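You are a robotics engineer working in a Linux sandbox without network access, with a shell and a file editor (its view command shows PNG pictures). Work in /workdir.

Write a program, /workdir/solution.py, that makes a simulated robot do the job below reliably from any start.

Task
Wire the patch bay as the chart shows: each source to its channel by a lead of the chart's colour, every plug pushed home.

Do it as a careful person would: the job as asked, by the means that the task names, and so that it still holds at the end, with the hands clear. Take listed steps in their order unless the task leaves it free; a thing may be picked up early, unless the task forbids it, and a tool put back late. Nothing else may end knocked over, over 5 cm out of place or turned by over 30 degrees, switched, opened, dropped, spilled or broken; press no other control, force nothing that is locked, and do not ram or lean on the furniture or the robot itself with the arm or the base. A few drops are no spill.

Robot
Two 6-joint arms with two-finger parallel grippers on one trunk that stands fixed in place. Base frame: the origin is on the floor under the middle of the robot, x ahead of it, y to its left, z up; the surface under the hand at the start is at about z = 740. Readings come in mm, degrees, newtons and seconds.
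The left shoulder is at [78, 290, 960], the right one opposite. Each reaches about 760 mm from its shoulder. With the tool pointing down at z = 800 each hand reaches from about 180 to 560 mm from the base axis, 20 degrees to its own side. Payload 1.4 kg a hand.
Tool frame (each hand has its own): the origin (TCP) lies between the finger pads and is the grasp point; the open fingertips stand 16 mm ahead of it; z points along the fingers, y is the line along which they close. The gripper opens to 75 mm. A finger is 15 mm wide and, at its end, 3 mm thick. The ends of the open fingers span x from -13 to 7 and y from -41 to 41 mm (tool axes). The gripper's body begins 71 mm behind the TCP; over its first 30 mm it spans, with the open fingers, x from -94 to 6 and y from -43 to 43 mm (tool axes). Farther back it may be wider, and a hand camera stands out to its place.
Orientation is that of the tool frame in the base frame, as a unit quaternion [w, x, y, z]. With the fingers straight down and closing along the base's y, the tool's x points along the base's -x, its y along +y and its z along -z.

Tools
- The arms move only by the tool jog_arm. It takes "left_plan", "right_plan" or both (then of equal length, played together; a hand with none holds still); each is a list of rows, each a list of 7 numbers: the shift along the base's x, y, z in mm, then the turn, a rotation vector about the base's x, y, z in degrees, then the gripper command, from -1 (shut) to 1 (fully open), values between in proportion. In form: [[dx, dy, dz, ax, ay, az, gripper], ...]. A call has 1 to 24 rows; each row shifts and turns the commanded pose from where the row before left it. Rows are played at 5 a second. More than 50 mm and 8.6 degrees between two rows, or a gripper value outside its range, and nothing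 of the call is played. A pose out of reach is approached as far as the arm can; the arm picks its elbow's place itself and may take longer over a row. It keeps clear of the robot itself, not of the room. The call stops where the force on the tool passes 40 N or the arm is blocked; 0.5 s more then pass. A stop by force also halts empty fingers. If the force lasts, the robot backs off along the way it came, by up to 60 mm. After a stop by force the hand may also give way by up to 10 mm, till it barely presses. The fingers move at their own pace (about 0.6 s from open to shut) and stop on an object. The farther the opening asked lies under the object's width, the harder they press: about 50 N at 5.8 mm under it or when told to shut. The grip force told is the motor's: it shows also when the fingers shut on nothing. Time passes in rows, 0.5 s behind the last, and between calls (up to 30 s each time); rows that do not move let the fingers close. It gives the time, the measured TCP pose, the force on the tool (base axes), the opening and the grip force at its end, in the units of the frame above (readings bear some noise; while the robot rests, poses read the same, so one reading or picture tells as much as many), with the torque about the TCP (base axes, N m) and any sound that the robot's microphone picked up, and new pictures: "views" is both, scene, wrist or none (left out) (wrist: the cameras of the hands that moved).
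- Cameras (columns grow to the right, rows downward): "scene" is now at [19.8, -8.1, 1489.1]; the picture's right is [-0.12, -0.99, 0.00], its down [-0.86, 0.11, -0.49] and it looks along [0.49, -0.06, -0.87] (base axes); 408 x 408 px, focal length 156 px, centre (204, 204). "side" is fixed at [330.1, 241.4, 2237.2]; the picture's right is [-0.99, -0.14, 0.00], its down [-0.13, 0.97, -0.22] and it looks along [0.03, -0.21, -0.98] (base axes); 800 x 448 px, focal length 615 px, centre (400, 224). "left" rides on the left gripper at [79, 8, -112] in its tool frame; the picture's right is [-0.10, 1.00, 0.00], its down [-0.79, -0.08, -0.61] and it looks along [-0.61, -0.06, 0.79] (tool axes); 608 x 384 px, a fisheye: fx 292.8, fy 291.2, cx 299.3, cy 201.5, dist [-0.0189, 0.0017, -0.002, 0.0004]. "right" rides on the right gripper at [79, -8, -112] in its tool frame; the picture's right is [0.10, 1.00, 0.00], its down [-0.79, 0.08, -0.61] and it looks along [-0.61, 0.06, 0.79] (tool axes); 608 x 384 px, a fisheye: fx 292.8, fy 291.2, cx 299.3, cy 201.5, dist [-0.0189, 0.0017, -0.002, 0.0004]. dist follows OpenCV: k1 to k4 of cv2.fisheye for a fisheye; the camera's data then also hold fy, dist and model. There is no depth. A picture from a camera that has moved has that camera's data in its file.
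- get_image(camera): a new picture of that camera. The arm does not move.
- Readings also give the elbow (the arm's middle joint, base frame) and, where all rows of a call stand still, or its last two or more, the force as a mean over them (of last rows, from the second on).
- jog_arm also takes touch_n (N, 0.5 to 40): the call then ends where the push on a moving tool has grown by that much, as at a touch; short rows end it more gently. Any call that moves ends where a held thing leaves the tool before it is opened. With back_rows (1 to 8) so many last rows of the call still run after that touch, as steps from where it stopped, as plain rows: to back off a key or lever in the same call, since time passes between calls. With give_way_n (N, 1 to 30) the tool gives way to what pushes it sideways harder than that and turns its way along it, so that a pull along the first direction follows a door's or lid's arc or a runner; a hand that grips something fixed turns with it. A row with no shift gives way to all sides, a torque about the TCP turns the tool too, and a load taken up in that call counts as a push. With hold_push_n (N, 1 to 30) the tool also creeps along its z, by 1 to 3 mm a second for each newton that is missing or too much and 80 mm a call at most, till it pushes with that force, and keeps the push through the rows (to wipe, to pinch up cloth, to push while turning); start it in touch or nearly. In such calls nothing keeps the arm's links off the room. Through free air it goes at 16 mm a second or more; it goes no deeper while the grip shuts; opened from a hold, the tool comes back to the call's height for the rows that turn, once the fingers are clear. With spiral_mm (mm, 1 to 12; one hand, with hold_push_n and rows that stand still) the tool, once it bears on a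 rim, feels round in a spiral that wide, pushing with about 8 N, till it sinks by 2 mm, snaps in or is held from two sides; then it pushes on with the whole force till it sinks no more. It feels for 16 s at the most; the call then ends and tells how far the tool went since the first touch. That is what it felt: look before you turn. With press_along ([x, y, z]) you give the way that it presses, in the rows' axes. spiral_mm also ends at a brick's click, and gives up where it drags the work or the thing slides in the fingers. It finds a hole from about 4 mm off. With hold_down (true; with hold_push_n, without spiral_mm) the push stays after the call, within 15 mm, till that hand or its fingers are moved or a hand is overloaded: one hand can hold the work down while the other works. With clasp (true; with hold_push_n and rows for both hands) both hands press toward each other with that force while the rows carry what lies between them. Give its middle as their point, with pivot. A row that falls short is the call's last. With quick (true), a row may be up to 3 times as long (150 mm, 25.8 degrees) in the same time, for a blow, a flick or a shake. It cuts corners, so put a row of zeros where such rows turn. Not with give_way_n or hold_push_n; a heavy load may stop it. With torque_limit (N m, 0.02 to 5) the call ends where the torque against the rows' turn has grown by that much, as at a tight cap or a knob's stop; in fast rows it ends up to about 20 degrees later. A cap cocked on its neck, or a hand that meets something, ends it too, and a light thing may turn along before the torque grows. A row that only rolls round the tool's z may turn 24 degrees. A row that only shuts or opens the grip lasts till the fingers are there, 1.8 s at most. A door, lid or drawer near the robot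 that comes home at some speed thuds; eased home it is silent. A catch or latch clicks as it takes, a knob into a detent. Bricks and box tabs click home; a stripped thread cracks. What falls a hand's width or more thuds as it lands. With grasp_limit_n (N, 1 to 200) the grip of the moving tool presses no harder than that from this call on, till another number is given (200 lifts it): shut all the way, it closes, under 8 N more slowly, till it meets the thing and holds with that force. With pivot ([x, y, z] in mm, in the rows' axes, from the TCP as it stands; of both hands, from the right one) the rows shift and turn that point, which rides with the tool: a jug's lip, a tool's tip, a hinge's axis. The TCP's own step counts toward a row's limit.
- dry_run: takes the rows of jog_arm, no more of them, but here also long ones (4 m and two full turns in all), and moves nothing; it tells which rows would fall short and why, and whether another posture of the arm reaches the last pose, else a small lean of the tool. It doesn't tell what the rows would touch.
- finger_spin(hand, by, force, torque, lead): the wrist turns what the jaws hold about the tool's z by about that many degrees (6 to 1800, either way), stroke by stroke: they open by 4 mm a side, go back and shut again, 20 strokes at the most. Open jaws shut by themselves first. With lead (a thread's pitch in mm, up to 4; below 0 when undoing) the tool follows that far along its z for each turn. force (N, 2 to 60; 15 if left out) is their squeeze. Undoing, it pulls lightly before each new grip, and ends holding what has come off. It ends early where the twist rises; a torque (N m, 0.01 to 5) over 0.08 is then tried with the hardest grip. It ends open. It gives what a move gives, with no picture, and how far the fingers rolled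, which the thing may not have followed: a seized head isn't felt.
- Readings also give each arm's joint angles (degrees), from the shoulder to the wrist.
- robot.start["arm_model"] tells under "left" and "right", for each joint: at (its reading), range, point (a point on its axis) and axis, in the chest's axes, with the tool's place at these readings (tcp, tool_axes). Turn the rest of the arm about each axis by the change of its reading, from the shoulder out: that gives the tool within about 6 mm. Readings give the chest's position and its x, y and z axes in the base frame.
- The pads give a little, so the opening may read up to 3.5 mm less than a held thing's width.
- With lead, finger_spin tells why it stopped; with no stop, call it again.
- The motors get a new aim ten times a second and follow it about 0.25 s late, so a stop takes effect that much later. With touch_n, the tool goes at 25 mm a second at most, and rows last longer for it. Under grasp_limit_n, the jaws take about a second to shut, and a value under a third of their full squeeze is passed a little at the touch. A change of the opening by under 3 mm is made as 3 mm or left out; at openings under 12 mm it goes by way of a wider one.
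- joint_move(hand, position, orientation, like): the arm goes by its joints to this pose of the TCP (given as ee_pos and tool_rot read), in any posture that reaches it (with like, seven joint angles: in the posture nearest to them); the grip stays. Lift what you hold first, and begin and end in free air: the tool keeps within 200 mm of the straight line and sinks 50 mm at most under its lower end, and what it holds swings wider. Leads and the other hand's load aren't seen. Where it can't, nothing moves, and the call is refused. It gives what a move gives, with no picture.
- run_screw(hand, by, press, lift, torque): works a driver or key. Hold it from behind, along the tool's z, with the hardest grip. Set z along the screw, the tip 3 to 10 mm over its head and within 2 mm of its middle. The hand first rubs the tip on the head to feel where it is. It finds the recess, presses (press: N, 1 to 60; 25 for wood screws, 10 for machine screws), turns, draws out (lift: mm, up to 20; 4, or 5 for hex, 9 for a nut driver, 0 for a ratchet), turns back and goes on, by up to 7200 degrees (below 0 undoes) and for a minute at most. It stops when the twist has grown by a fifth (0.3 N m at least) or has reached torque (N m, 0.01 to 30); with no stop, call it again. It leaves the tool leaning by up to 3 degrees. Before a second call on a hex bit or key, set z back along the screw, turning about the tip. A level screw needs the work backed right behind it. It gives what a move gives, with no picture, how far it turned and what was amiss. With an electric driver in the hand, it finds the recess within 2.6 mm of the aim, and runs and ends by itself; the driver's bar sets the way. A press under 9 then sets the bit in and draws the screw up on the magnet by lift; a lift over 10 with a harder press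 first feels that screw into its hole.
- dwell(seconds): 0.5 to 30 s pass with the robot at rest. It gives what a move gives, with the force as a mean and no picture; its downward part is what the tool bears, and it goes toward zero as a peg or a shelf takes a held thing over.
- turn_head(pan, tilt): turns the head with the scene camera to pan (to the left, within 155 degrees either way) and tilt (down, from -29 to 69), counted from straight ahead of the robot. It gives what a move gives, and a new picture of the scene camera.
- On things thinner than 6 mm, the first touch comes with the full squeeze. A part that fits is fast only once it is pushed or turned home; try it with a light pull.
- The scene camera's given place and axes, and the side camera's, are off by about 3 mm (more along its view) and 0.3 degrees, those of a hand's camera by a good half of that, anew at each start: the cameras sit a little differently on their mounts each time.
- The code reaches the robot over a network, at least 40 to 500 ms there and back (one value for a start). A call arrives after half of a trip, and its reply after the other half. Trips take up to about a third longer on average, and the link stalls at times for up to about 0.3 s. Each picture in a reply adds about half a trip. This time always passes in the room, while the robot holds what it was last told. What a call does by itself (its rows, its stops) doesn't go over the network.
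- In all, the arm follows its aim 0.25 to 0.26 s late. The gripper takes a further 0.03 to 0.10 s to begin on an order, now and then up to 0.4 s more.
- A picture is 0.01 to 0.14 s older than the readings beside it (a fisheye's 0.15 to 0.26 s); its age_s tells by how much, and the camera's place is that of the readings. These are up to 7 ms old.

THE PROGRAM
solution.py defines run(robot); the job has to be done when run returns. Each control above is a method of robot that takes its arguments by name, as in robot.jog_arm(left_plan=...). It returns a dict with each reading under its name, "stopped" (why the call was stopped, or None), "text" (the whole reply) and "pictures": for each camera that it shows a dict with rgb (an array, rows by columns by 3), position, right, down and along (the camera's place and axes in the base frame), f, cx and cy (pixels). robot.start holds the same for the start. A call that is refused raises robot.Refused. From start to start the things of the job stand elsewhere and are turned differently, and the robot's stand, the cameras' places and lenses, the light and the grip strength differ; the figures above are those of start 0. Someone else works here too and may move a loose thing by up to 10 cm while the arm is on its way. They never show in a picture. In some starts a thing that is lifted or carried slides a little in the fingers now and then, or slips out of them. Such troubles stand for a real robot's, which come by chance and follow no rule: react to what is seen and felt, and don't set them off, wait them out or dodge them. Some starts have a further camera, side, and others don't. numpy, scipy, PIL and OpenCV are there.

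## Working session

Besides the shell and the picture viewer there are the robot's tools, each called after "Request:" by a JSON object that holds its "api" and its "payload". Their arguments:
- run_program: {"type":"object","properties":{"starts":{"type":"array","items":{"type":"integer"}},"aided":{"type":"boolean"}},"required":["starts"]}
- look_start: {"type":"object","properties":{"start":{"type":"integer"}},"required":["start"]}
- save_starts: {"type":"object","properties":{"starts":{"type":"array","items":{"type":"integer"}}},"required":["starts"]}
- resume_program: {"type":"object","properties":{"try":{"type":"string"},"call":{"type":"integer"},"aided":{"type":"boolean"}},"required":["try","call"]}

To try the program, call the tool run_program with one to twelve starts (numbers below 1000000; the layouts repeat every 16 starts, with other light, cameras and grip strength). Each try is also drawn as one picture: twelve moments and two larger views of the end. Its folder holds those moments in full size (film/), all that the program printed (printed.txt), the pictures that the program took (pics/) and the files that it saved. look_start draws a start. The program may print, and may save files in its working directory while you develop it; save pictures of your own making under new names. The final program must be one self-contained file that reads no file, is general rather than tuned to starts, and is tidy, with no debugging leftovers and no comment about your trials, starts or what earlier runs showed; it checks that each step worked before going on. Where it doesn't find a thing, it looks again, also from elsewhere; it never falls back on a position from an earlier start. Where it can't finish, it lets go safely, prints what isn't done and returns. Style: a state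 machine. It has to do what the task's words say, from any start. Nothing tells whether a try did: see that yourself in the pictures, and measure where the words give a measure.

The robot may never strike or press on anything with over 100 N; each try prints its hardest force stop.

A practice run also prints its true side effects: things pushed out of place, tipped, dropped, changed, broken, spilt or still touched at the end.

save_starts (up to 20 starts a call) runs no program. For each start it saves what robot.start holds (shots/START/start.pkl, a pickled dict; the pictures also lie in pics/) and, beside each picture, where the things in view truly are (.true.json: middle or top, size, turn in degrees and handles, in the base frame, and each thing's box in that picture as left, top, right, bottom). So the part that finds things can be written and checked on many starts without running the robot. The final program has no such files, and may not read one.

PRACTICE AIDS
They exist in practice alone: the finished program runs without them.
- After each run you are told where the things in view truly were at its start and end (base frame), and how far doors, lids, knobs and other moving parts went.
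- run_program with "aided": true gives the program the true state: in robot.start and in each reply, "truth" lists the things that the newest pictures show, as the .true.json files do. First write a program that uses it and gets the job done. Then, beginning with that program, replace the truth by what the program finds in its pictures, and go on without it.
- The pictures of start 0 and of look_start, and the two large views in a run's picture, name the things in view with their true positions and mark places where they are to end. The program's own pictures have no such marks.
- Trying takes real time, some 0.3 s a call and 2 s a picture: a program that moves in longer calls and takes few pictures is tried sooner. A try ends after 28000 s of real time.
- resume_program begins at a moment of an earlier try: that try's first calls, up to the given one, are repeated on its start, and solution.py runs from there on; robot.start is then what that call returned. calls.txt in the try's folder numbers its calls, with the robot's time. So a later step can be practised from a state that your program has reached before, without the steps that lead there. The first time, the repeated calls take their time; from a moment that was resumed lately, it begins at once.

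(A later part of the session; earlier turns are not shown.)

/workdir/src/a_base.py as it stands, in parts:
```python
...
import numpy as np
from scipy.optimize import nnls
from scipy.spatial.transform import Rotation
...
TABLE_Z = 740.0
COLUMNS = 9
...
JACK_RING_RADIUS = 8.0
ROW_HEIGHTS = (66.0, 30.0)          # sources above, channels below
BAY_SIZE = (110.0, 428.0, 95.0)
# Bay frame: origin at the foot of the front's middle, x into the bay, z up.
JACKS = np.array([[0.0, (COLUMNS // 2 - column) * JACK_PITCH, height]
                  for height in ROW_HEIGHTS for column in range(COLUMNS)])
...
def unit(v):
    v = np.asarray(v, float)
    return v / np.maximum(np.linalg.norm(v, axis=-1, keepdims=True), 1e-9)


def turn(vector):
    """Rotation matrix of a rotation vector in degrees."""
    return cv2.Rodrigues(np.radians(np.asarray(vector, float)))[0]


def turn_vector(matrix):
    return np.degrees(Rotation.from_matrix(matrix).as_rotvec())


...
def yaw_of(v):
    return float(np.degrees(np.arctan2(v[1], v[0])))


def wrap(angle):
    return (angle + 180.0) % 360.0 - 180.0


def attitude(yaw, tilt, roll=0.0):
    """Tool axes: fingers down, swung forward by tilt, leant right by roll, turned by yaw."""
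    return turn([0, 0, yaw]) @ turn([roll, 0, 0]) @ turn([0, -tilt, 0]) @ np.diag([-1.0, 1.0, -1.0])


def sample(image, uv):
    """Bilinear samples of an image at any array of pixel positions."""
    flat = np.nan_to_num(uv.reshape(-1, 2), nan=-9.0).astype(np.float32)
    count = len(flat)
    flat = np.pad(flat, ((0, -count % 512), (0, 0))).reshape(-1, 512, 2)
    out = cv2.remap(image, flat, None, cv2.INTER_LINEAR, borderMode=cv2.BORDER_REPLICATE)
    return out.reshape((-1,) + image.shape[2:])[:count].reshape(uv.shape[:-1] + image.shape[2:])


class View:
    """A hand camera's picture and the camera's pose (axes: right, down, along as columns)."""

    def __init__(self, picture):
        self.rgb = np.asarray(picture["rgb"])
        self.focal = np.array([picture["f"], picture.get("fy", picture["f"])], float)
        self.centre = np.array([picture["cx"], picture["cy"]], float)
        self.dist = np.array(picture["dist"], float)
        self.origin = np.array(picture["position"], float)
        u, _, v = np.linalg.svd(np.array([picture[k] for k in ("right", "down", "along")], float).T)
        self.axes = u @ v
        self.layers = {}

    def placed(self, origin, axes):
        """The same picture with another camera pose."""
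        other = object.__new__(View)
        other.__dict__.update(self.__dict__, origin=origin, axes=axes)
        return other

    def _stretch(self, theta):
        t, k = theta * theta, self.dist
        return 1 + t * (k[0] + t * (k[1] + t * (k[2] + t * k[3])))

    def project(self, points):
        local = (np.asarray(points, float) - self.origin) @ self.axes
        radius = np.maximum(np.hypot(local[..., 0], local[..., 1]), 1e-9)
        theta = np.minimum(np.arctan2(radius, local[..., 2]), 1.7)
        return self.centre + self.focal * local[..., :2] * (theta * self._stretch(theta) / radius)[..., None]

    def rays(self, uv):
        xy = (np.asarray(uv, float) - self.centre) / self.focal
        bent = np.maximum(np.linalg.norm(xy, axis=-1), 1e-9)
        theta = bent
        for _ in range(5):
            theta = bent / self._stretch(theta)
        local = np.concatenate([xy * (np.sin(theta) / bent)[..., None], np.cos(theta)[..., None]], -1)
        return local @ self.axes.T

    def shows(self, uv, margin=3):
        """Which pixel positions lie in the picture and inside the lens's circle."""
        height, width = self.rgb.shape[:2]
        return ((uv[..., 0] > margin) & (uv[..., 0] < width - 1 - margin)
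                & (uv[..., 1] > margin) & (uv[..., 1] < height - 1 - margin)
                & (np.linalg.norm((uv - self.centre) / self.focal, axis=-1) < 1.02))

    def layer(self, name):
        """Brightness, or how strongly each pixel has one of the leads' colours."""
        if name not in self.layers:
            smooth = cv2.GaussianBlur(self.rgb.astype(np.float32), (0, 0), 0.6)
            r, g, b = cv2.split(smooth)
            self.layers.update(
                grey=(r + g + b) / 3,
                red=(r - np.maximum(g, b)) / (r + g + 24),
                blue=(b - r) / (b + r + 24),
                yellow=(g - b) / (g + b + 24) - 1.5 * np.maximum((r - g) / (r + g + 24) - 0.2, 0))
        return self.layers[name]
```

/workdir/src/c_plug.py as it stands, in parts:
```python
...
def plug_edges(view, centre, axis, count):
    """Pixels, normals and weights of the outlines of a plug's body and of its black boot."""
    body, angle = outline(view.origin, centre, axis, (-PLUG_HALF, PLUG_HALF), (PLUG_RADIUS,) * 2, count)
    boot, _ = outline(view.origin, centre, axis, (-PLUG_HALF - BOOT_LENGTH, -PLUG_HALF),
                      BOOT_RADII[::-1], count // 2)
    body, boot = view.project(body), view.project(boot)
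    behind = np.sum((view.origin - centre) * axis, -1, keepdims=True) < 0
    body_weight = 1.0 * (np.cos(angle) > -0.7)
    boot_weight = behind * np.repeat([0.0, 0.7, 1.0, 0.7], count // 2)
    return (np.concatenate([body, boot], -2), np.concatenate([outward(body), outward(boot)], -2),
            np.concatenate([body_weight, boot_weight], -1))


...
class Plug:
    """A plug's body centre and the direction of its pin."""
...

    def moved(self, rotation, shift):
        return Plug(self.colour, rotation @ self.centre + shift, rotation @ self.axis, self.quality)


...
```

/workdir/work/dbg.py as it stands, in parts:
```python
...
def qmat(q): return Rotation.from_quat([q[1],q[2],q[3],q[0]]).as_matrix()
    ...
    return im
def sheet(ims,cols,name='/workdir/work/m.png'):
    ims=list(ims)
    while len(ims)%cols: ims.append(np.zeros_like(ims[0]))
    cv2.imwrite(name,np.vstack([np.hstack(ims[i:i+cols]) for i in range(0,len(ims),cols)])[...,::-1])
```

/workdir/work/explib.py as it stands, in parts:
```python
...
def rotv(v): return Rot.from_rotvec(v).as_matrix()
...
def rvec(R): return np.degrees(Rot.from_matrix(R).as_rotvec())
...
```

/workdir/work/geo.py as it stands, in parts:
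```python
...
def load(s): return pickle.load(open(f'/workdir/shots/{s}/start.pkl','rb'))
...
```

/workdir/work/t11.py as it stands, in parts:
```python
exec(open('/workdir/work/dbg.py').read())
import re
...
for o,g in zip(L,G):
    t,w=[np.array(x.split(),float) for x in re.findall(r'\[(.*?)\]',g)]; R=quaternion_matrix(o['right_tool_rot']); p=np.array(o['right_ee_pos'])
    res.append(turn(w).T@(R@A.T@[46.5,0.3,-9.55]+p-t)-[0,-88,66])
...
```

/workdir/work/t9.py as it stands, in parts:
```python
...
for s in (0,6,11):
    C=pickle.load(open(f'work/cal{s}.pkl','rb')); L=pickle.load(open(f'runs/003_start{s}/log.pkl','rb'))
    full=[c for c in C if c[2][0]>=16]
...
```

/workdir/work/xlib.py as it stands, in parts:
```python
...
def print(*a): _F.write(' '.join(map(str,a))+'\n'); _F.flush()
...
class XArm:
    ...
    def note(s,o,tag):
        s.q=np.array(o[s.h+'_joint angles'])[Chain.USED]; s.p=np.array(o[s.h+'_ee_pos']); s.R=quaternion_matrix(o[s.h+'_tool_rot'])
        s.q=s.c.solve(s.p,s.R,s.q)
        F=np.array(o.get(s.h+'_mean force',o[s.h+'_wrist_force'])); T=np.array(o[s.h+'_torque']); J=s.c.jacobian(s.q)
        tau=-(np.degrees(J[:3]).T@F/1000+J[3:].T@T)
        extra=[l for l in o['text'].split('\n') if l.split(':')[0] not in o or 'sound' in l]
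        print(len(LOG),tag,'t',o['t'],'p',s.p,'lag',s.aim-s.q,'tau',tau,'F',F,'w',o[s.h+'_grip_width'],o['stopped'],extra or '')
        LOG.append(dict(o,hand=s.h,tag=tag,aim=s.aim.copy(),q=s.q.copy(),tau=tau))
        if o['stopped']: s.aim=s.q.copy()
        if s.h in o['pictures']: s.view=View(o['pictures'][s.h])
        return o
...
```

```bash
cd /workdir; cat > work/t12.py <<'E'
exec(open('/workdir/work/t4.py').read().split('    def res')[0]+'''
    ALL.append((D,K))
'''.replace('ALL.append','globals().setdefault("ALL",[]).append'))
def res(v,D,mode):
    r=[]
    for d in D:
        e=v[3:9]+v[9]*d['tau']*[1,1,1,0,0,0]+v[10]*d['tau']*[0,0,0,1,1,1]+mode*v[11:17]*np.tanh(d['lag']/0.3)
        R=np.eye(3); t=np.zeros(3)
        for j in range(6):
            Q=rotv(d['A'][j]*np.radians(e[j])); t=R@(d['P'][j]-Q@d['P'][j])+t; R=R@Q
        Q=rotv(d['R']@np.radians(v[20:23])); tt=Q@(d['t']-d['c'])+d['c']+d['R']@v[17:20]
        B=R@tt+t; Rb=R@Q@d['Rb']; w=1 if d['i']>21 else 0.3
        r.append(w*np.r_[B-[v[0],v[1],v[23]],rvec(Rb@rz(-v[2]))*[4,2,4]])
    return np.r_[np.concatenate(r),v[3:9]/2,v[9:11]/.5,v[11:17],v[17:20]/1,v[20:23]/.1,(v[23]-742)/3]
for D,K in ALL:
  for mode in (0,1):
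    v=np.zeros(24); v[:2]=D[0]['t'][:2]; v[23]=742
    o=least_squares(res,v,args=(D,mode)); r=o.fun[:6*len(D)].reshape(-1,6)[[d['i']>21 for d in D]]; x=o.x
    print(mode,'rms',np.sqrt((r**2).mean(0))/[1,1,1,4,2,4],'bay',x[[0,1,2,23]],'off',x[3:9],'flex',x[9:11],'lash',x[11:17],'cam',x[17:23])
print(D[-1]['tau'])
E
python work/t12.py
```

```text
(no output)
```

```bash
cd /workdir; cat work/t12.py | head -5; python work/t12.py; echo rc $?
```

```text
exec(open('/workdir/work/t4.py').read().split('    def res')[0]+'''
    ALL.append((D,K))
'''.replace('ALL.append','globals().setdefault("ALL",[]).append'))
def res(v,D,mode):
    r=[]
rc 0
```

```bash
cd /workdir; cat out.txt; rm out.txt
```

```text
0 rms [6.27 6.35 2.82 0.58 0.72 1.63] bay [476.72 -79.91  -2.66 736.45] off [ 0.16  5.54  1.1  -2.17  1.4   1.51] flex [-0.33  2.36] lash [ 0.  0. -0.  0.  0. -0.] cam [-1.43  1.77 -1.14 -0.02 -0.75 -0.03]
1 rms [4.16 6.38 2.43 0.55 0.59 0.69] bay [478.31 -83.71  -3.47 737.87] off [-0.45  3.64  1.27 -1.58  1.62  2.01] flex [-0.19  1.63] lash [ 0.01 -0.31 -0.05 -0.52 -0.3  -1.55] cam [-1.47  3.97 -0.21 -0.08 -0.45 -0.08]
0 rms [3.08 4.68 1.52 0.42 0.43 1.18] bay [ 505.65 -198.05    3.72  736.23] off [-0.33  3.43  1.66 -1.67  2.   -1.24] flex [-0.23  1.17] lash [ 0.  0. -0. -0.  0. -0.] cam [ 1.12 -0.97 -0.53 -0.05 -0.38  0.01]
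1 rms [2.37 2.58 1.74 0.32 0.43 0.43] bay [ 502.07 -202.43    3.    737.76] off [-0.74  0.69  1.77 -0.69  2.09 -0.86] flex [-0.05  0.75] lash [-0.33 -0.09 -0.04 -0.51 -0.53 -1.07] cam [ 1.4  -0.66  0.96  0.   -0.33  0.01]
0 rms [4.55 5.7  1.77 0.62 0.76 1.92] bay [ 461.43 -203.96   -7.2   737.43] off [-1.8   4.6   2.17 -4.33  2.16 -3.14] flex [-0.33  1.28] lash [ 0. -0.  0. -0. -0. -0.] cam [-0.41 -0.92 -0.91  0.03 -0.69  0.01]
1 rms [3.17 2.92 1.61 0.45 0.72 0.65] bay [ 453.07 -197.     -6.48  740.97] off [-0.52  0.63  2.15 -2.66  2.35 -2.43] flex [-0.08  0.56] lash [-0.13  0.01  0.21 -0.66 -0.89 -1.61] cam [ 1.54  0.19  0.35  0.1  -0.56 -0.01]
[ 0.    7.53  4.95  0.49  0.13 -0.  ]
```

```bash
cd /workdir; python - <<'E'
s=open('src/a_base.py').read()
s=s.replace("ROW_HEIGHTS = (66.0, 30.0)","ROW_HEIGHTS = (70.0, 34.0)").replace("BAY_SIZE = (110.0, 428.0, 95.0)","BAY_DEPTH, BAY_LENGTH, BAY_HEIGHT = 110.0, 428.0, 99.0")
s=s.replace("from scipy.optimize import nnls","from scipy.optimize import least_squares, linear_sum_assignment")
s=s.replace('''def sample(image, uv):''','''def angles_of(rotation):
    """The yaw, tilt and roll of an attitude."""
    yaw, roll, pitch = Rotation.from_matrix(rotation @ np.diag([-1.0, 1.0, -1.0])).as_euler("ZXY", degrees=True)
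    return np.array([yaw, -pitch, roll])


class Frame:
    """A rigid pose: maps points of its own axes into those of its parent."""

    def __init__(self, origin, axes):
        self.origin, self.axes = np.array(origin, float), np.array(axes, float)

    def __call__(self, points):
        return np.asarray(points, float) @ self.axes.T + self.origin

    def __matmul__(self, other):
        return Frame(self(other.origin), self.axes @ other.axes)

    @property
    def inverse(self):
        return Frame(-self.axes.T @ self.origin, self.axes.T)

    def nudged(self, shift, rotation=(0, 0, 0), about=None):
        """Turned about a point (the origin unless given) and shifted, both in the parent's axes."""
        about, step = self.origin if about is None else about, turn(rotation)
        return Frame(about + step @ (self.origin - about) + shift, step @ self.axes)


def sample(image, uv):''')
a=s.index('class View:'); b=s.index('    def _stretch')
s=s[:a]+'''class View:
    """A hand camera's picture and the camera's pose (axes: right, down, along)."""

    def __init__(self, picture, camera):
        self.rgb = np.asarray(picture["rgb"])
        self.focal = np.array([picture["f"], picture.get("fy", picture["f"])], float)
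        self.centre = np.array([picture["cx"], picture["cy"]], float)
        self.dist = np.array(picture["dist"], float)
        self.camera = camera
        self.layers = {}

    def placed(self, camera):
        """The same picture with another camera pose."""
        other = object.__new__(View)
        other.__dict__.update(self.__dict__, camera=camera)
        return other

    def mask_hand(self, mount, opening):
        """Note which pixels show the room: those inside the lens's circle and off the gripper."""
        height, width = self.rgb.shape[:2]
        grid = np.stack(np.meshgrid(np.arange(width), np.arange(height)), -1)
        clear = (np.linalg.norm((grid - self.centre) / self.focal, axis=-1) < 1.0).astype(np.uint8)
        half = opening / 2
        corners = [(x, side * y, z) for side in (-1, 1) for x, y, z in (
            (9, half + 6, 19), (-9, half + 6, 19), (9, half + 14, -15), (9, half + 32, -50),
            (9, 62, -70), (9, 62, -105), (-94, half + 32, -50))]
        hull = cv2.convexHull(np.round(self.placed(mount).project(corners)).astype(np.int32))
        self.layers["clear"] = cv2.fillConvexPoly(clear, hull, 0).astype(np.float32)

'''+s[b:]
s=s.replace("local = (np.asarray(points, float) - self.origin) @ self.axes","local = (np.asarray(points, float) - self.camera.origin) @ self.camera.axes").replace("return local @ self.axes.T\n\n    def shows","return local @ self.camera.axes.T\n\n    def shows")
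s=s.replace('''    def layer(self, name):''','''    def clear(self, uv):
        """Which pixel positions show the room rather than the gripper."""
        return self.shows(uv) & (sample(self.layers["clear"], uv) > 0.99)

    def layer(self, name):''')
open('src/a_base.py','w').write(s)
s=open('src/c_plug.py').read()
s=s.replace("view.origin","view.camera.origin")
s=s.replace('''    def moved(self, rotation, shift):
        return Plug(self.colour, rotation @ self.centre + shift, rotation @ self.axis, self.quality)''','''    def moved(self, frame):
        return Plug(self.colour, frame(self.centre), frame.axes @ self.axis, self.quality)''')
open('src/c_plug.py','w').write(s)
E
cat > src/b_arm.py <<'E'


# ---------------------------------------------------------------------------
# Arms
# ---------------------------------------------------------------------------

class Setback(Exception):
    """A step did not work; the job looks again and plans anew."""


class Chain:
    """An arm's kinematics, from the model that the robot gives."""

    USED = [0, 1, 3, 4, 5, 6]       # of the seven angles in a reading, one never moves

    def __init__(self, start, hand):
        model = start["arm_model"][hand]
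        chest = Frame(start["chest position"], np.array(start["chest axes"], float).T)
        self.zero = np.array(model["at"], float)[self.USED]
        self.low, self.high = np.array(model["range"], float)[self.USED].T
        self.points = chest(model["point"])[self.USED]
        self.hinges = unit(np.array(model["axis"], float)[self.USED] @ chest.axes.T)
        u, _, v = np.linalg.svd(chest.axes @ np.array(model["tool_axes"], float).T)
        self.tool = Frame(chest(model["tcp"]), u @ v)

    def links(self, joints):
        """The tool's pose, and each joint's point and axis."""
        rotation, shift = np.eye(3), np.zeros(3)
        points, hinges = np.empty((6, 3)), np.empty((6, 3))
        for i in range(6):
            points[i], hinges[i] = rotation @ self.points[i] + shift, rotation @ self.hinges[i]
            step = turn(hinges[i] * (joints[i] - self.zero[i]))
            rotation, shift = step @ rotation, step @ (shift - points[i]) + points[i]
        return Frame(shift, rotation) @ self.tool, points, hinges

    def pose(self, joints):
        return self.links(joints)[0]

    def jacobian(self, joints, point=None):
        """Shift of a point on the tool (mm) and turn of the tool (degrees) per degree of each joint."""
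        tool, points, hinges = self.links(joints)
        lever = (tool.origin if point is None else point) - points
        return np.vstack([np.radians(np.cross(hinges, lever).T), hinges.T])

    def solve(self, pose):
        """Joint angles, elbow up, for a tool pose; None if it is too far. Limits are not checked.

        The first joint swings the arm's plane, the next three bend in it, and the last two meet
        in the wrist, so the angles follow in closed form.
        """
        def swing(hinge, a, b):
            return np.degrees(np.arctan2(hinge @ np.cross(a, b), a @ b - (a @ hinge) * (b @ hinge)))

        p, h, change = self.points, self.hinges, pose @ self.tool.inverse
        wrist = p[5] + h[5] * ((p[4] - p[5]) @ h[5])
        goal = change(wrist)
        first = swing(h[0], wrist - p[0], goal - p[0])
        back = turn(-first * h[0])
        rotation, goal = back @ change.axes, back @ (goal - p[0]) + p[0]
        last = rotation @ h[5]
        if abs(last @ h[1]) > 0.9995:
            return None
        sideways = unit(np.cross(last, h[1])) * np.sign(np.cross(h[5], h[1]) @ h[4])
        pitch = swing(h[1], h[4], sideways)
        level = turn(pitch * h[1])
        fifth = swing(h[4], h[5], level.T @ last)
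        sixth = swing(h[5], h[4], (level @ turn(fifth * h[4])).T @ rotation @ h[4])
        upper, fore, reach = (v - h[1] * (v @ h[1]) for v in (
            p[2] - p[1], p[3] - p[2], goal - level @ (wrist - p[3]) - p[1]))
        cosine = (reach @ reach - upper @ upper - fore @ fore) / (2 * np.linalg.norm(upper) * np.linalg.norm(fore))
        if abs(cosine) > 1:
            return None
        bend = swing(h[1], upper, fore)
        third = np.sign(bend) * np.degrees(np.arccos(cosine)) - bend
        second = swing(h[1], upper + turn(third * h[1]) @ fore, reach)
        senses = np.sign(h[1:4] @ h[1])
        return wrap(self.zero + [first, *(senses * [second, third, pitch - second - third]), fifth, sixth])

    def polish(self, joints, pose):
        """Joint angles that meet a pose exactly, from angles that nearly do."""
        for _ in range(2):
            tool = self.pose(joints)
            error = np.concatenate([pose.origin - tool.origin, turn_vector(pose.axes @ tool.axes.T)])
            joints = joints + np.linalg.lstsq(self.jacobian(joints), error, rcond=1e-4)[0]
        return joints


def gap(a, b):
    """Distance (mm) and angle (degrees) between two poses."""
    return np.linalg.norm(b.origin - a.origin), np.linalg.norm(turn_vector(b.axes @ a.axes.T))


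class Arm:
    """One soft arm, steered in joint angles so that friction, backlash and give can be made up for."""

    STIFFNESS = np.array([80.0, 80.0, 80.0, 10.0, 10.0, 10.0])      # N m per radian
    FRICTION = np.array([0.48, 1.1, 0.88, 0.8, 0.64, 0.54])         # degrees that a moving joint lags
    BACKLASH = np.array([0.15, 0.1, 0.05, 0.55, 0.6, 1.4])          # degrees that a link trails its motor
    MARGINS = np.array([4.0, 4.0, 18.0, 4.0, 6.0, 4.0])             # degrees kept from the joints' limits
    MOST_LAG = (186.0, 37.0)                                        # more counts as a blocked arm

    def __init__(self, robot, hand):
        self.robot, self.hand, self.side = robot, hand, 1 if hand == "left" else -1
        self.chain = Chain(robot.start, hand)
        self.offsets = np.zeros(6)
        self.lags = np.array([-self.FRICTION, self.FRICTION])
        self.aim = self.reading = self.chain.polish(self.chain.zero, self.read_pose(robot.start))
        self.sense = np.zeros(6)
        self.opening = self.width = robot.start[hand + "_grip_width"]
        self.mount = None
        self.view = None

    # -- where the arm is

    def read_pose(self, reply):
        w, x, y, z = reply[self.hand + "_tool_rot"]
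        return Frame(reply[self.hand + "_ee_pos"], Rotation.from_quat([x, y, z, w]).as_matrix())

    @property
    def joints(self):
        """The best guess of the true joint angles."""
        return self.reading + self.offsets - self.BACKLASH * np.tanh((self.aim - self.reading) / 0.3)

    @property
    def pose(self):
        return self.chain.pose(self.joints)

    def solve(self, pose, spare=0.0):
        """True joint angles for a pose, or None if it lies beyond the arm."""
        joints = self.chain.solve(pose)
        if joints is None:
            return None
        room = np.minimum(joints - self.offsets - self.chain.low, self.chain.high - joints + self.offsets)
        return self.chain.polish(joints, pose) if np.all(room > self.MARGINS + spare) else None

    def way(self, direction):
        """Degrees of each joint per mm of straight travel."""
        return np.linalg.solve(self.chain.jacobian(self.joints), np.concatenate([unit(direction), np.zeros(3)]))

    # -- talking to the robot

    def take(self, reply):
        read = self.read_pose(reply)
        self.reading = self.chain.polish(np.array(reply[self.hand + "_joint angles"], float)[Chain.USED], read)
        self.width = reply[self.hand + "_grip_width"]
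        if reply["stopped"]:
            self.aim = self.reading
        picture = reply["pictures"].get(self.hand)
        if picture is not None:
            if self.mount is None:
                u, _, v = np.linalg.svd(np.array([picture[k] for k in ("right", "down", "along")], float).T)
                self.mount = read.inverse @ Frame(picture["position"], u @ v)
            self.view = View(picture, self.pose @ self.mount)
            self.view.mask_hand(self.mount, self.width)

    def play(self, aims, rest=1, look=False, opening=None):
        """Send the motors through these aims, one a row, and wait `rest` rows."""
        if opening is not None:
            self.opening = opening
        grip = float(np.clip(self.opening / 37.5 - 1, -1, 1))
        rows, here = [], self.chain.pose(self.aim)
        for aim in aims:
            distance, angle = gap(here, self.chain.pose(aim))
            for share in np.linspace(0, 1, int(max(distance / 44, angle / 7.5)) + 2)[1:]:
                there = self.chain.pose(self.aim + share * (aim - self.aim))
                rows.append([*map(float, there.origin - here.origin),
                             *map(float, turn_vector(there.axes @ here.axes.T)), grip])
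                here = there
            self.aim = aim
        rows += [[0.0] * 6 + [grip]] * (rest + look)
        calls = -(-len(rows) // 24)
        for call in range(calls):
            options = {"views": "wrist"} if look and call == calls - 1 else {}
            part = rows[call * len(rows) // calls:(call + 1) * len(rows) // calls]
            reply = self.robot.jog_arm(**{self.hand + "_plan": part}, **options)
            self.take(reply)
            if reply["stopped"]:
                raise Setback(f"the {self.hand} arm: {reply['stopped']}")

    def look(self):
        self.play([], rest=0, look=True)
        return self.view

    def grip(self, opening, look=False):
        self.play([], rest=4, look=look, opening=opening)

    # -- moving

    def paced(self, path, speed):
        """Joint angles along a path, one set a row, easing in and out."""
        poses = [self.chain.pose(joints) for joints in path]
        costs = [max(distance / speed, angle / min(7.0, speed / 4), np.abs(b - a).max() / 9)
                 for (distance, angle), a, b in zip(map(gap, poses, poses[1:]), path, path[1:])]
        marks = np.concatenate([[0], np.cumsum(costs)])
        count = int(np.ceil(marks[-1])) + 2
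        paces = np.minimum(np.minimum(np.arange(1, count + 1) / 2, (np.arange(count, 0, -1) / 3) ** 1.5), 1)
        stations = np.cumsum(paces) / paces.sum() * marks[-1]
        return np.array([np.interp(stations, marks, column) for column in np.transpose(path)]).T

    def aims_for(self, targets):
        """Motor aims that bring the links to these true angles against friction and backlash."""
        aims, here = [], self.joints
        for target in targets:
            moving = np.abs(target - here) > 0.04
            self.sense = np.where(moving, np.sign(target - here), self.sense)
            here = np.where(moving, target, here)
            lag = np.where(self.sense > 0, self.lags[1], self.lags[0]) * np.abs(self.sense)
            aims.append(target - self.offsets + self.sense * self.BACKLASH + lag)
        return aims

    def line(self, start, end):
        """Joint angles along a straight line, leaving out what is beyond reach on the way."""
        first, last = angles_of(start.axes), angles_of(end.axes)
        count = int(max(np.linalg.norm(end.origin - start.origin) / 25, np.abs(last - first).max() / 8)) + 1
        poses = [Frame(start.origin + share * (end.origin - start.origin), attitude(*(first + share * (last - first))))
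                 for share in np.linspace(0, 1, count + 1)[1:]]
        return [joints for joints in map(self.solve, poses) if joints is not None]

    def move(self, *poses, speed=40.0, **options):
        """Go in straight lines through poses; only the last one has to be within reach."""
        if self.solve(poses[-1]) is None:
            raise Setback(f"the {self.hand} arm can't reach {np.round(poses[-1].origin)}")
        path = [self.joints]
        for start, end in zip((self.pose,) + poses, poses):
            path += self.line(start, end)
        self.play(self.aims_for(self.paced(path, speed)), **options)

    def settle(self, pose, direction, run=8.0, **options):
        """Come to a pose exactly, by a run-up in which every joint already turns as it will next."""
        target = self.solve(pose, spare=-2.5)
        if target is None:
            raise Setback(f"the {self.hand} arm can't reach {np.round(pose.origin)}")
        way = np.linalg.solve(self.chain.jacobian(target), np.concatenate([unit(direction), np.zeros(3)]))
        sense = np.where(way < 0, -1.0, 1.0)
        back = target - run * way - sense * (0.1 + 0.3 * self.FRICTION + 0.3 * self.BACKLASH)
        there = list(self.paced([self.joints, back], 25.0)[1:])
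        ahead = [back + share * (target - back) for share in (0.0, 0.35, 0.65, 0.85, 0.95, 1.0)]
        self.play(self.aims_for(there + ahead), **options)
        lag = self.aim - self.reading
        fair = np.abs(lag - sense * self.FRICTION) < 1.2 * self.FRICTION
        self.lags[(sense[fair] > 0).astype(int), np.flatnonzero(fair)] = lag[fair]

    def press(self, force, point, advance=0.0, rows=4, **options):
        """Bear with a pure force on a point of the tool, expecting it to yield by `advance` mm."""
        way = self.way(force)
        give = np.degrees(np.degrees(self.chain.jacobian(self.joints, point)[:3]).T @ force / 1000 / self.STIFFNESS)
        give += advance * way + np.where(way > 0, self.lags[1], self.lags[0]) * min(advance, 1.0)
        here = self.chain.pose(self.reading)
        for _ in range(40):
            aim = self.reading + give
            if (np.all(np.array(gap(here, self.chain.pose(aim))) < self.MOST_LAG)
                    and np.all((aim > self.chain.low + 1) & (aim < self.chain.high - 1))):
                break
            give *= 0.97
        self.play(np.linspace(self.aim, self.reading + give, rows + 1)[1:], **options)

    def relax(self, **options):
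        """Stop bearing on anything."""
        for rows in (5, 1):
            self.play(np.linspace(self.aim, self.reading, rows + 1)[1:], **(options if rows == 1 else {"rest": 0}))
E
cat > src/d_bay.py <<'E'


# ---------------------------------------------------------------------------
# The patch bay
# ---------------------------------------------------------------------------

class Panel:
    """The look of the bay's front, by which the bay's pose is found in a picture.

    At first it is a drawing of the jacks; later it is put together from pictures, so that the
    labels serve as well when the jacks are filled.
    """

    LEFT, TOP = 212, 98             # bay coordinates of the first pixel; a pixel is 1 mm
    SHAPE = (92, 425)

    def __init__(self):
        points = self.grid(0, 0)
        distance = np.linalg.norm(points[:, :, None] - JACKS, axis=-1).min(-1)
        self.texture = np.clip((distance - JACK_RING_RADIUS) / 2 + 0.5, 0, 1).astype(np.float32)
        self.patches = [(int(self.TOP - z) - 11, int(self.LEFT - y) - 13, 23, 27) for _, y, z in JACKS]

    def grid(self, rows, columns, step=1):
        """Bay coordinates of the texture's pixels and of so many more all round."""
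        y, z = np.meshgrid(self.LEFT - np.arange(-columns, self.SHAPE[1] + columns, step),
                           self.TOP - np.arange(-rows, self.SHAPE[0] + rows, step))
        return np.stack([0.0 * y, y, z], -1)

    def learn(self, sightings):
        """Make the texture from views and the bay's pose in each, preferring the closest."""
        total, weights = 0.0, 1e-12
        for view, bay in sightings:
            points = bay(self.grid(0, 0))
            uv, ray = view.project(points), points - view.camera.origin
            weight = view.clear(uv) * (100 * (ray @ bay.axes[:, 0]) / np.sum(ray * ray, -1)) ** 6
            shade = sample(view.layer("grey"), uv)
            total, weights = total + weight * shade / np.median(shade[weight > 0]), weights + weight
        self.texture = (total / weights).astype(np.float32)
        self.patches = self.patches[:len(JACKS)] + [
            (row, int(self.LEFT - y) + start, 13, 21)
            for y in JACKS[:COLUMNS, 1] for row in (3, 77) for start in (-20, 0)]

    def search(self, view, guess, depths, yaws, rolls, reach):
        """Coarse poses of the bay, best first, within reach (up and sideways, mm) of those tried."""
        def detail(image):
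            image = np.log(np.maximum(image, 0) + 0.15 * np.median(image) + 1e-3)
            return np.clip(cv2.GaussianBlur(image, (0, 0), 1.2) - cv2.GaussianBlur(image, (0, 0), 4), -0.3, 0.3)

        template, points, found = detail(self.texture[::3, ::3].copy()), self.grid(*reach, step=3), []
        for depth, yaw, roll in itertools.product(depths, yaws, rolls):
            bay = guess.nudged(depth * guess.axes[:, 0], guess.axes @ [roll, 0, yaw])
            image = detail(sample(view.layer("grey"), view.project(bay(points))))
            _, score, _, (column, row) = cv2.minMaxLoc(cv2.matchTemplate(image, template, cv2.TM_CCOEFF_NORMED))
            found.append((score, bay.nudged(bay.axes @ [0, reach[1] - 3 * column, reach[0] - 3 * row])))
        return [bay for _, bay in sorted(found, key=lambda item: -item[0])]

    def matches(self, view, bay, reach):
        """The patches' middles in the bay's frame, the pixels where they show, and their numbers."""
        uv = view.project(bay(self.grid(reach, reach)))
        image, clear = sample(view.layer("grey"), uv), view.clear(uv)
        points, seen, numbers = [], [], []
        for number, (row, column, height, width) in enumerate(self.patches):
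            score = cv2.matchTemplate(image[row:row + height + 2 * reach, column:column + width + 2 * reach],
                                      self.texture[row:row + height, column:column + width], cv2.TM_CCOEFF_NORMED)
            _, best, _, (x, y) = cv2.minMaxLoc(score)
            if best < 0.8 or min(x, y) == 0 or max(x, y) == 2 * reach:
                continue
            if not clear[row + y:row + y + height, column + x:column + x + width].all():
                continue
            fine = [(a - c) / min(2 * (a - 2 * b + c), -1e-6) for a, b, c in (score[y, x - 1:x + 2], score[y - 1:y + 2, x])]
            point = np.array([0.0, self.LEFT - column - (width - 1) / 2, self.TOP - row - (height - 1) / 2])
            points.append(point)
            seen.append(point - [0, x + fine[0] - reach, y + fine[1] - reach])
            numbers.append(number)
        return np.reshape(points, (-1, 3)), view.project(bay(np.reshape(seen, (-1, 3)))), np.array(numbers, int)

    def fit(self, view, guess):
        """The bay's pose near a guess, and the numbers of the patches that agree with it."""
        bay, agreeing = guess, np.zeros(0, int)
        for reach, scale in ((9, 2.0), (5, 0.7), (3, 0.35)):
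            points, uv, numbers = self.matches(view, bay, reach)
            if len(points) < 5:
                return guess, np.zeros(0, int)
            for widening in (4, 2, 1, 1):
                steps = [bay.nudged(x[:3], x[3:]) for x in np.vstack([np.zeros(6), 0.05 * np.eye(6)])]
                pixels = np.array([view.project(step(points)) for step in steps])
                error, slope = uv - pixels[0], (pixels[1:] - pixels[0]).reshape(6, -1).T / 0.05
                trust = np.repeat(1 / (1 + np.sum(error ** 2, -1) / (scale * widening) ** 2), 2) / 0.3 ** 2
                drift = np.concatenate([guess.origin - bay.origin, turn_vector(guess.axes @ bay.axes.T)])
                prior = np.repeat([15.0, 2.0], 3) ** -2
                x = np.linalg.solve(slope.T @ (slope * trust[:, None]) + np.diag(prior),
                                    slope.T @ (trust * error.ravel()) + prior * drift)
                bay = bay.nudged(x[:3], x[3:])
            agreeing = numbers[np.linalg.norm(uv - view.project(bay(points)), axis=-1) < 0.9]
        return bay, agreeing

    def best_fit(self, view, guesses):
        return max((self.fit(view, guess) for guess in guesses), key=lambda result: len(result[1]))


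def upright(bay):
    """The nearest pose in which the bay stands on the table."""
    middle = bay([0, 0, 60])
    return Frame([middle[0], middle[1], TABLE_Z], turn([0, 0, yaw_of(bay.axes[:, 1]) - 90]))


def calibrate(arms, sightings, bay):
    """Set the arms' joint offsets so that all sightings (arm, joints, bay seen from the tool) agree.

    Gives the bay's pose and how far the sightings still differ, in mm.
    """
    def unpack(x):
        return bay.nudged([x[0], x[1], 0], [0, 0, x[2]]), dict(zip(arms, x[3:].reshape(-1, 6)))

    def residuals(x):
        true, offsets = unpack(x)
        rows = [x[3:] / 2.0]
        for arm, joints, seen in sightings:
            error = true.inverse @ arm.chain.pose(joints + offsets[arm]) @ seen
            rows += [error([0, 0, 50]) / 3 - [0, 0, 50 / 3], turn_vector(error.axes) / 0.6]
        return np.concatenate(rows)

    result = least_squares(residuals, np.zeros(3 + 6 * len(arms)), loss="soft_l1", f_scale=2.0, diff_step=None)
    bay, offsets = unpack(result.x)
    for arm in arms:
        arm.offsets = offsets[arm]
    misses = result.fun[6 * len(arms):].reshape(-1, 6)[:, :3] * 3
    return bay, np.linalg.norm(misses, axis=1)
E
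cat > work/t13.py <<'E'
exec(open('/workdir/work/dbg.py').read())
S=pickle.load(open('shots/0/start.pkl','rb')); rng=np.random.default_rng(0)
for h in ('left','right'):
    c=Chain(S,h); E=[]; t=time.time()
    for k in range(300):
        q=c.zero+rng.uniform(-1,1,6)*[60,50,60,60,70,80]-[0,0,0,60,0,0]; q2=c.solve(c.pose(q))
        E.append(np.abs(q2-q).max() if q2 is not None else -1)
    print(h,np.percentile(E,[0,50,90,99,100]),(time.time()-t)/300)
ims=[]
for s in (0,6,11):
    L=pickle.load(open(f'runs/003_start{s}/log.pkl','rb')); C={c[0]:c for c in pickle.load(open(f'work/cal{s}.pkl','rb'))}
    def view(o):
        p=o['pictures']['right']; cam=Frame(p['position'],np.array([p['right'],p['down'],p['along']]).T); v=View(p,cam)
        v.mask_hand(Frame(o['right_ee_pos'],qmat(o['right_tool_rot'])).inverse@cam,o['right_grip_width']); return v
    P=Panel(); v=view(L[1]); t=time.time()
    G=P.search(v,Frame([480,-100,740],np.eye(3)),range(-90,91,15),range(-15,16,5),(-4,-2,0,2,4),(36,240)); t1=time.time()
    bay,n=P.best_fit(v,G[:6]); print(s,bay.origin,turn_vector(bay.axes),len(n),C[1][2][3],turn_vector(C[1][2][2]),t1-t,time.time()-t1)
    S=[]
    for i in range(22,30):
        v=view(L[i]); b,n=P.best_fit(v,P.search(v,upright(bay),(-15,0,15),(-3,0,3),(-3,0,3),(30,30))[:3]); print(i,len(n),b.origin,C[i][2][3]); S.append((v,b))
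    P.learn(S); ims.append(cv2.resize(np.clip(P.texture*170,0,255).astype(np.uint8),None,fx=2,fy=2)[...,None].repeat(3,2))
    print([len(P.best_fit(view(L[i]),P.search(view(L[i]),upright(bay),(-15,0,15),(-3,0,3),(-3,0,3),(30,30))[:3])[1]) for i in range(30,47)])
im=v.rgb.copy(); im[...,1]=np.where(v.layers['clear']>0,im[...,1],im[...,1]//2+80); ims.append(cv2.copyMakeBorder(im,0,0,0,850-608,0))
cv2.imwrite('work/m.png',np.vstack(ims)[...,::-1])
E
python work/t13.py
```

```text
left [  0.     0.     0.01 210.47 238.05] 0.00030836105346679685
right [  0.     0.01   0.04 180.03 214.21] 0.0003082871437072754
0 [479.44 -65.22 750.55] [ 2.18 -0.65 -0.86] 12 [479.49 -65.33 754.67] [ 2.19 -0.72 -0.88] 0.9408004283905029 0.17362642288208008
22 9 [470.77 -70.9  740.14] [471.31 -71.18 743.99]
23 16 [477.81 -69.83 754.68] [477.86 -69.89 758.71]
24 8 [465.98 -77.32 739.84] [466.14 -77.25 743.89]
25 9 [469.8  -71.85 760.45] [472.87 -68.56 763.02]
26 13 [478.92 -73.65 747.11] [479.11 -73.73 751.15]
27 0 [478.57 -79.5  716.  ] [ 475.01 -215.42  757.9 ]
28 10 [483.13 -78.12 754.62] [483.1  -78.16 758.66]
29 11 [471.86 -76.3  749.67] [471.86 -76.34 753.84]
[24, 15, 11, 24, 44, 51, 30, 20, 25, 53, 25, 0, 46, 0, 50, 13, 34]
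6 [ 505.8  -177.56  738.58] [3.16 0.2  3.56] 11 [ 506.19 -177.79  742.54] [3.12 0.15 3.48] 0.8939428329467773 0.17349600791931152
22 13 [ 498.52 -179.77  731.09] [ 498.84 -180.13  735.1 ]
23 15 [ 512.24 -174.51  751.  ] [ 512.51 -174.64  755.05]
24 8 [ 493.88 -186.68  732.98] [ 497.22 -232.02  734.15]
25 8 [ 510.67 -176.83  755.17] [ 510.87 -176.94  759.31]
26 11 [ 502.14 -185.87  738.04] [ 502.19 -186.04  742.17]
27 7 [ 510.33 -186.9   752.31] [ 510.48 -187.19  756.49]
28 8 [ 508.74 -185.4   746.69] [ 509.07 -185.27  750.7 ]
29 7 [ 512.54 -184.43  751.33] [ 512.82 -184.66  755.4 ]
[37, 34, 29, 34, 40, 46, 20, 14, 34, 48, 18, 13, 40, 6, 43, 24, 39]
11 [ 445.47 -179.34  735.25] [ 2.95  2.21 -7.41] 16 [ 445.66 -179.52  739.31] [ 3.    2.31 -7.35] 1.0019855499267578 0.17386507987976074
22 11 [ 435.32 -185.44  730.37] [ 435.37 -185.46  734.4 ]
23 18 [ 451.99 -171.69  745.04] [ 452.21 -171.94  749.05]
24 11 [ 429.09 -191.96  733.71] [ 429.51 -192.35  737.45]
25 13 [ 446.13 -167.32  751.37] [ 446.15 -167.63  755.46]
26 14 [ 438.26 -184.87  735.76] [ 438.45 -185.04  739.77]
27 6 [ 447.8  -177.4   752.39] [ 438.4  -265.13  752.77]
28 12 [ 448.97 -188.36  739.39] [ 449.06 -188.56  743.46]
29 15 [ 441.8  -175.12  745.12] [ 441.97 -175.31  749.27]
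[33, 25, 23, 30, 48, 49, 29, 25, 32, 50, 33, 15, 46, 9, 38, 26, 35]
```

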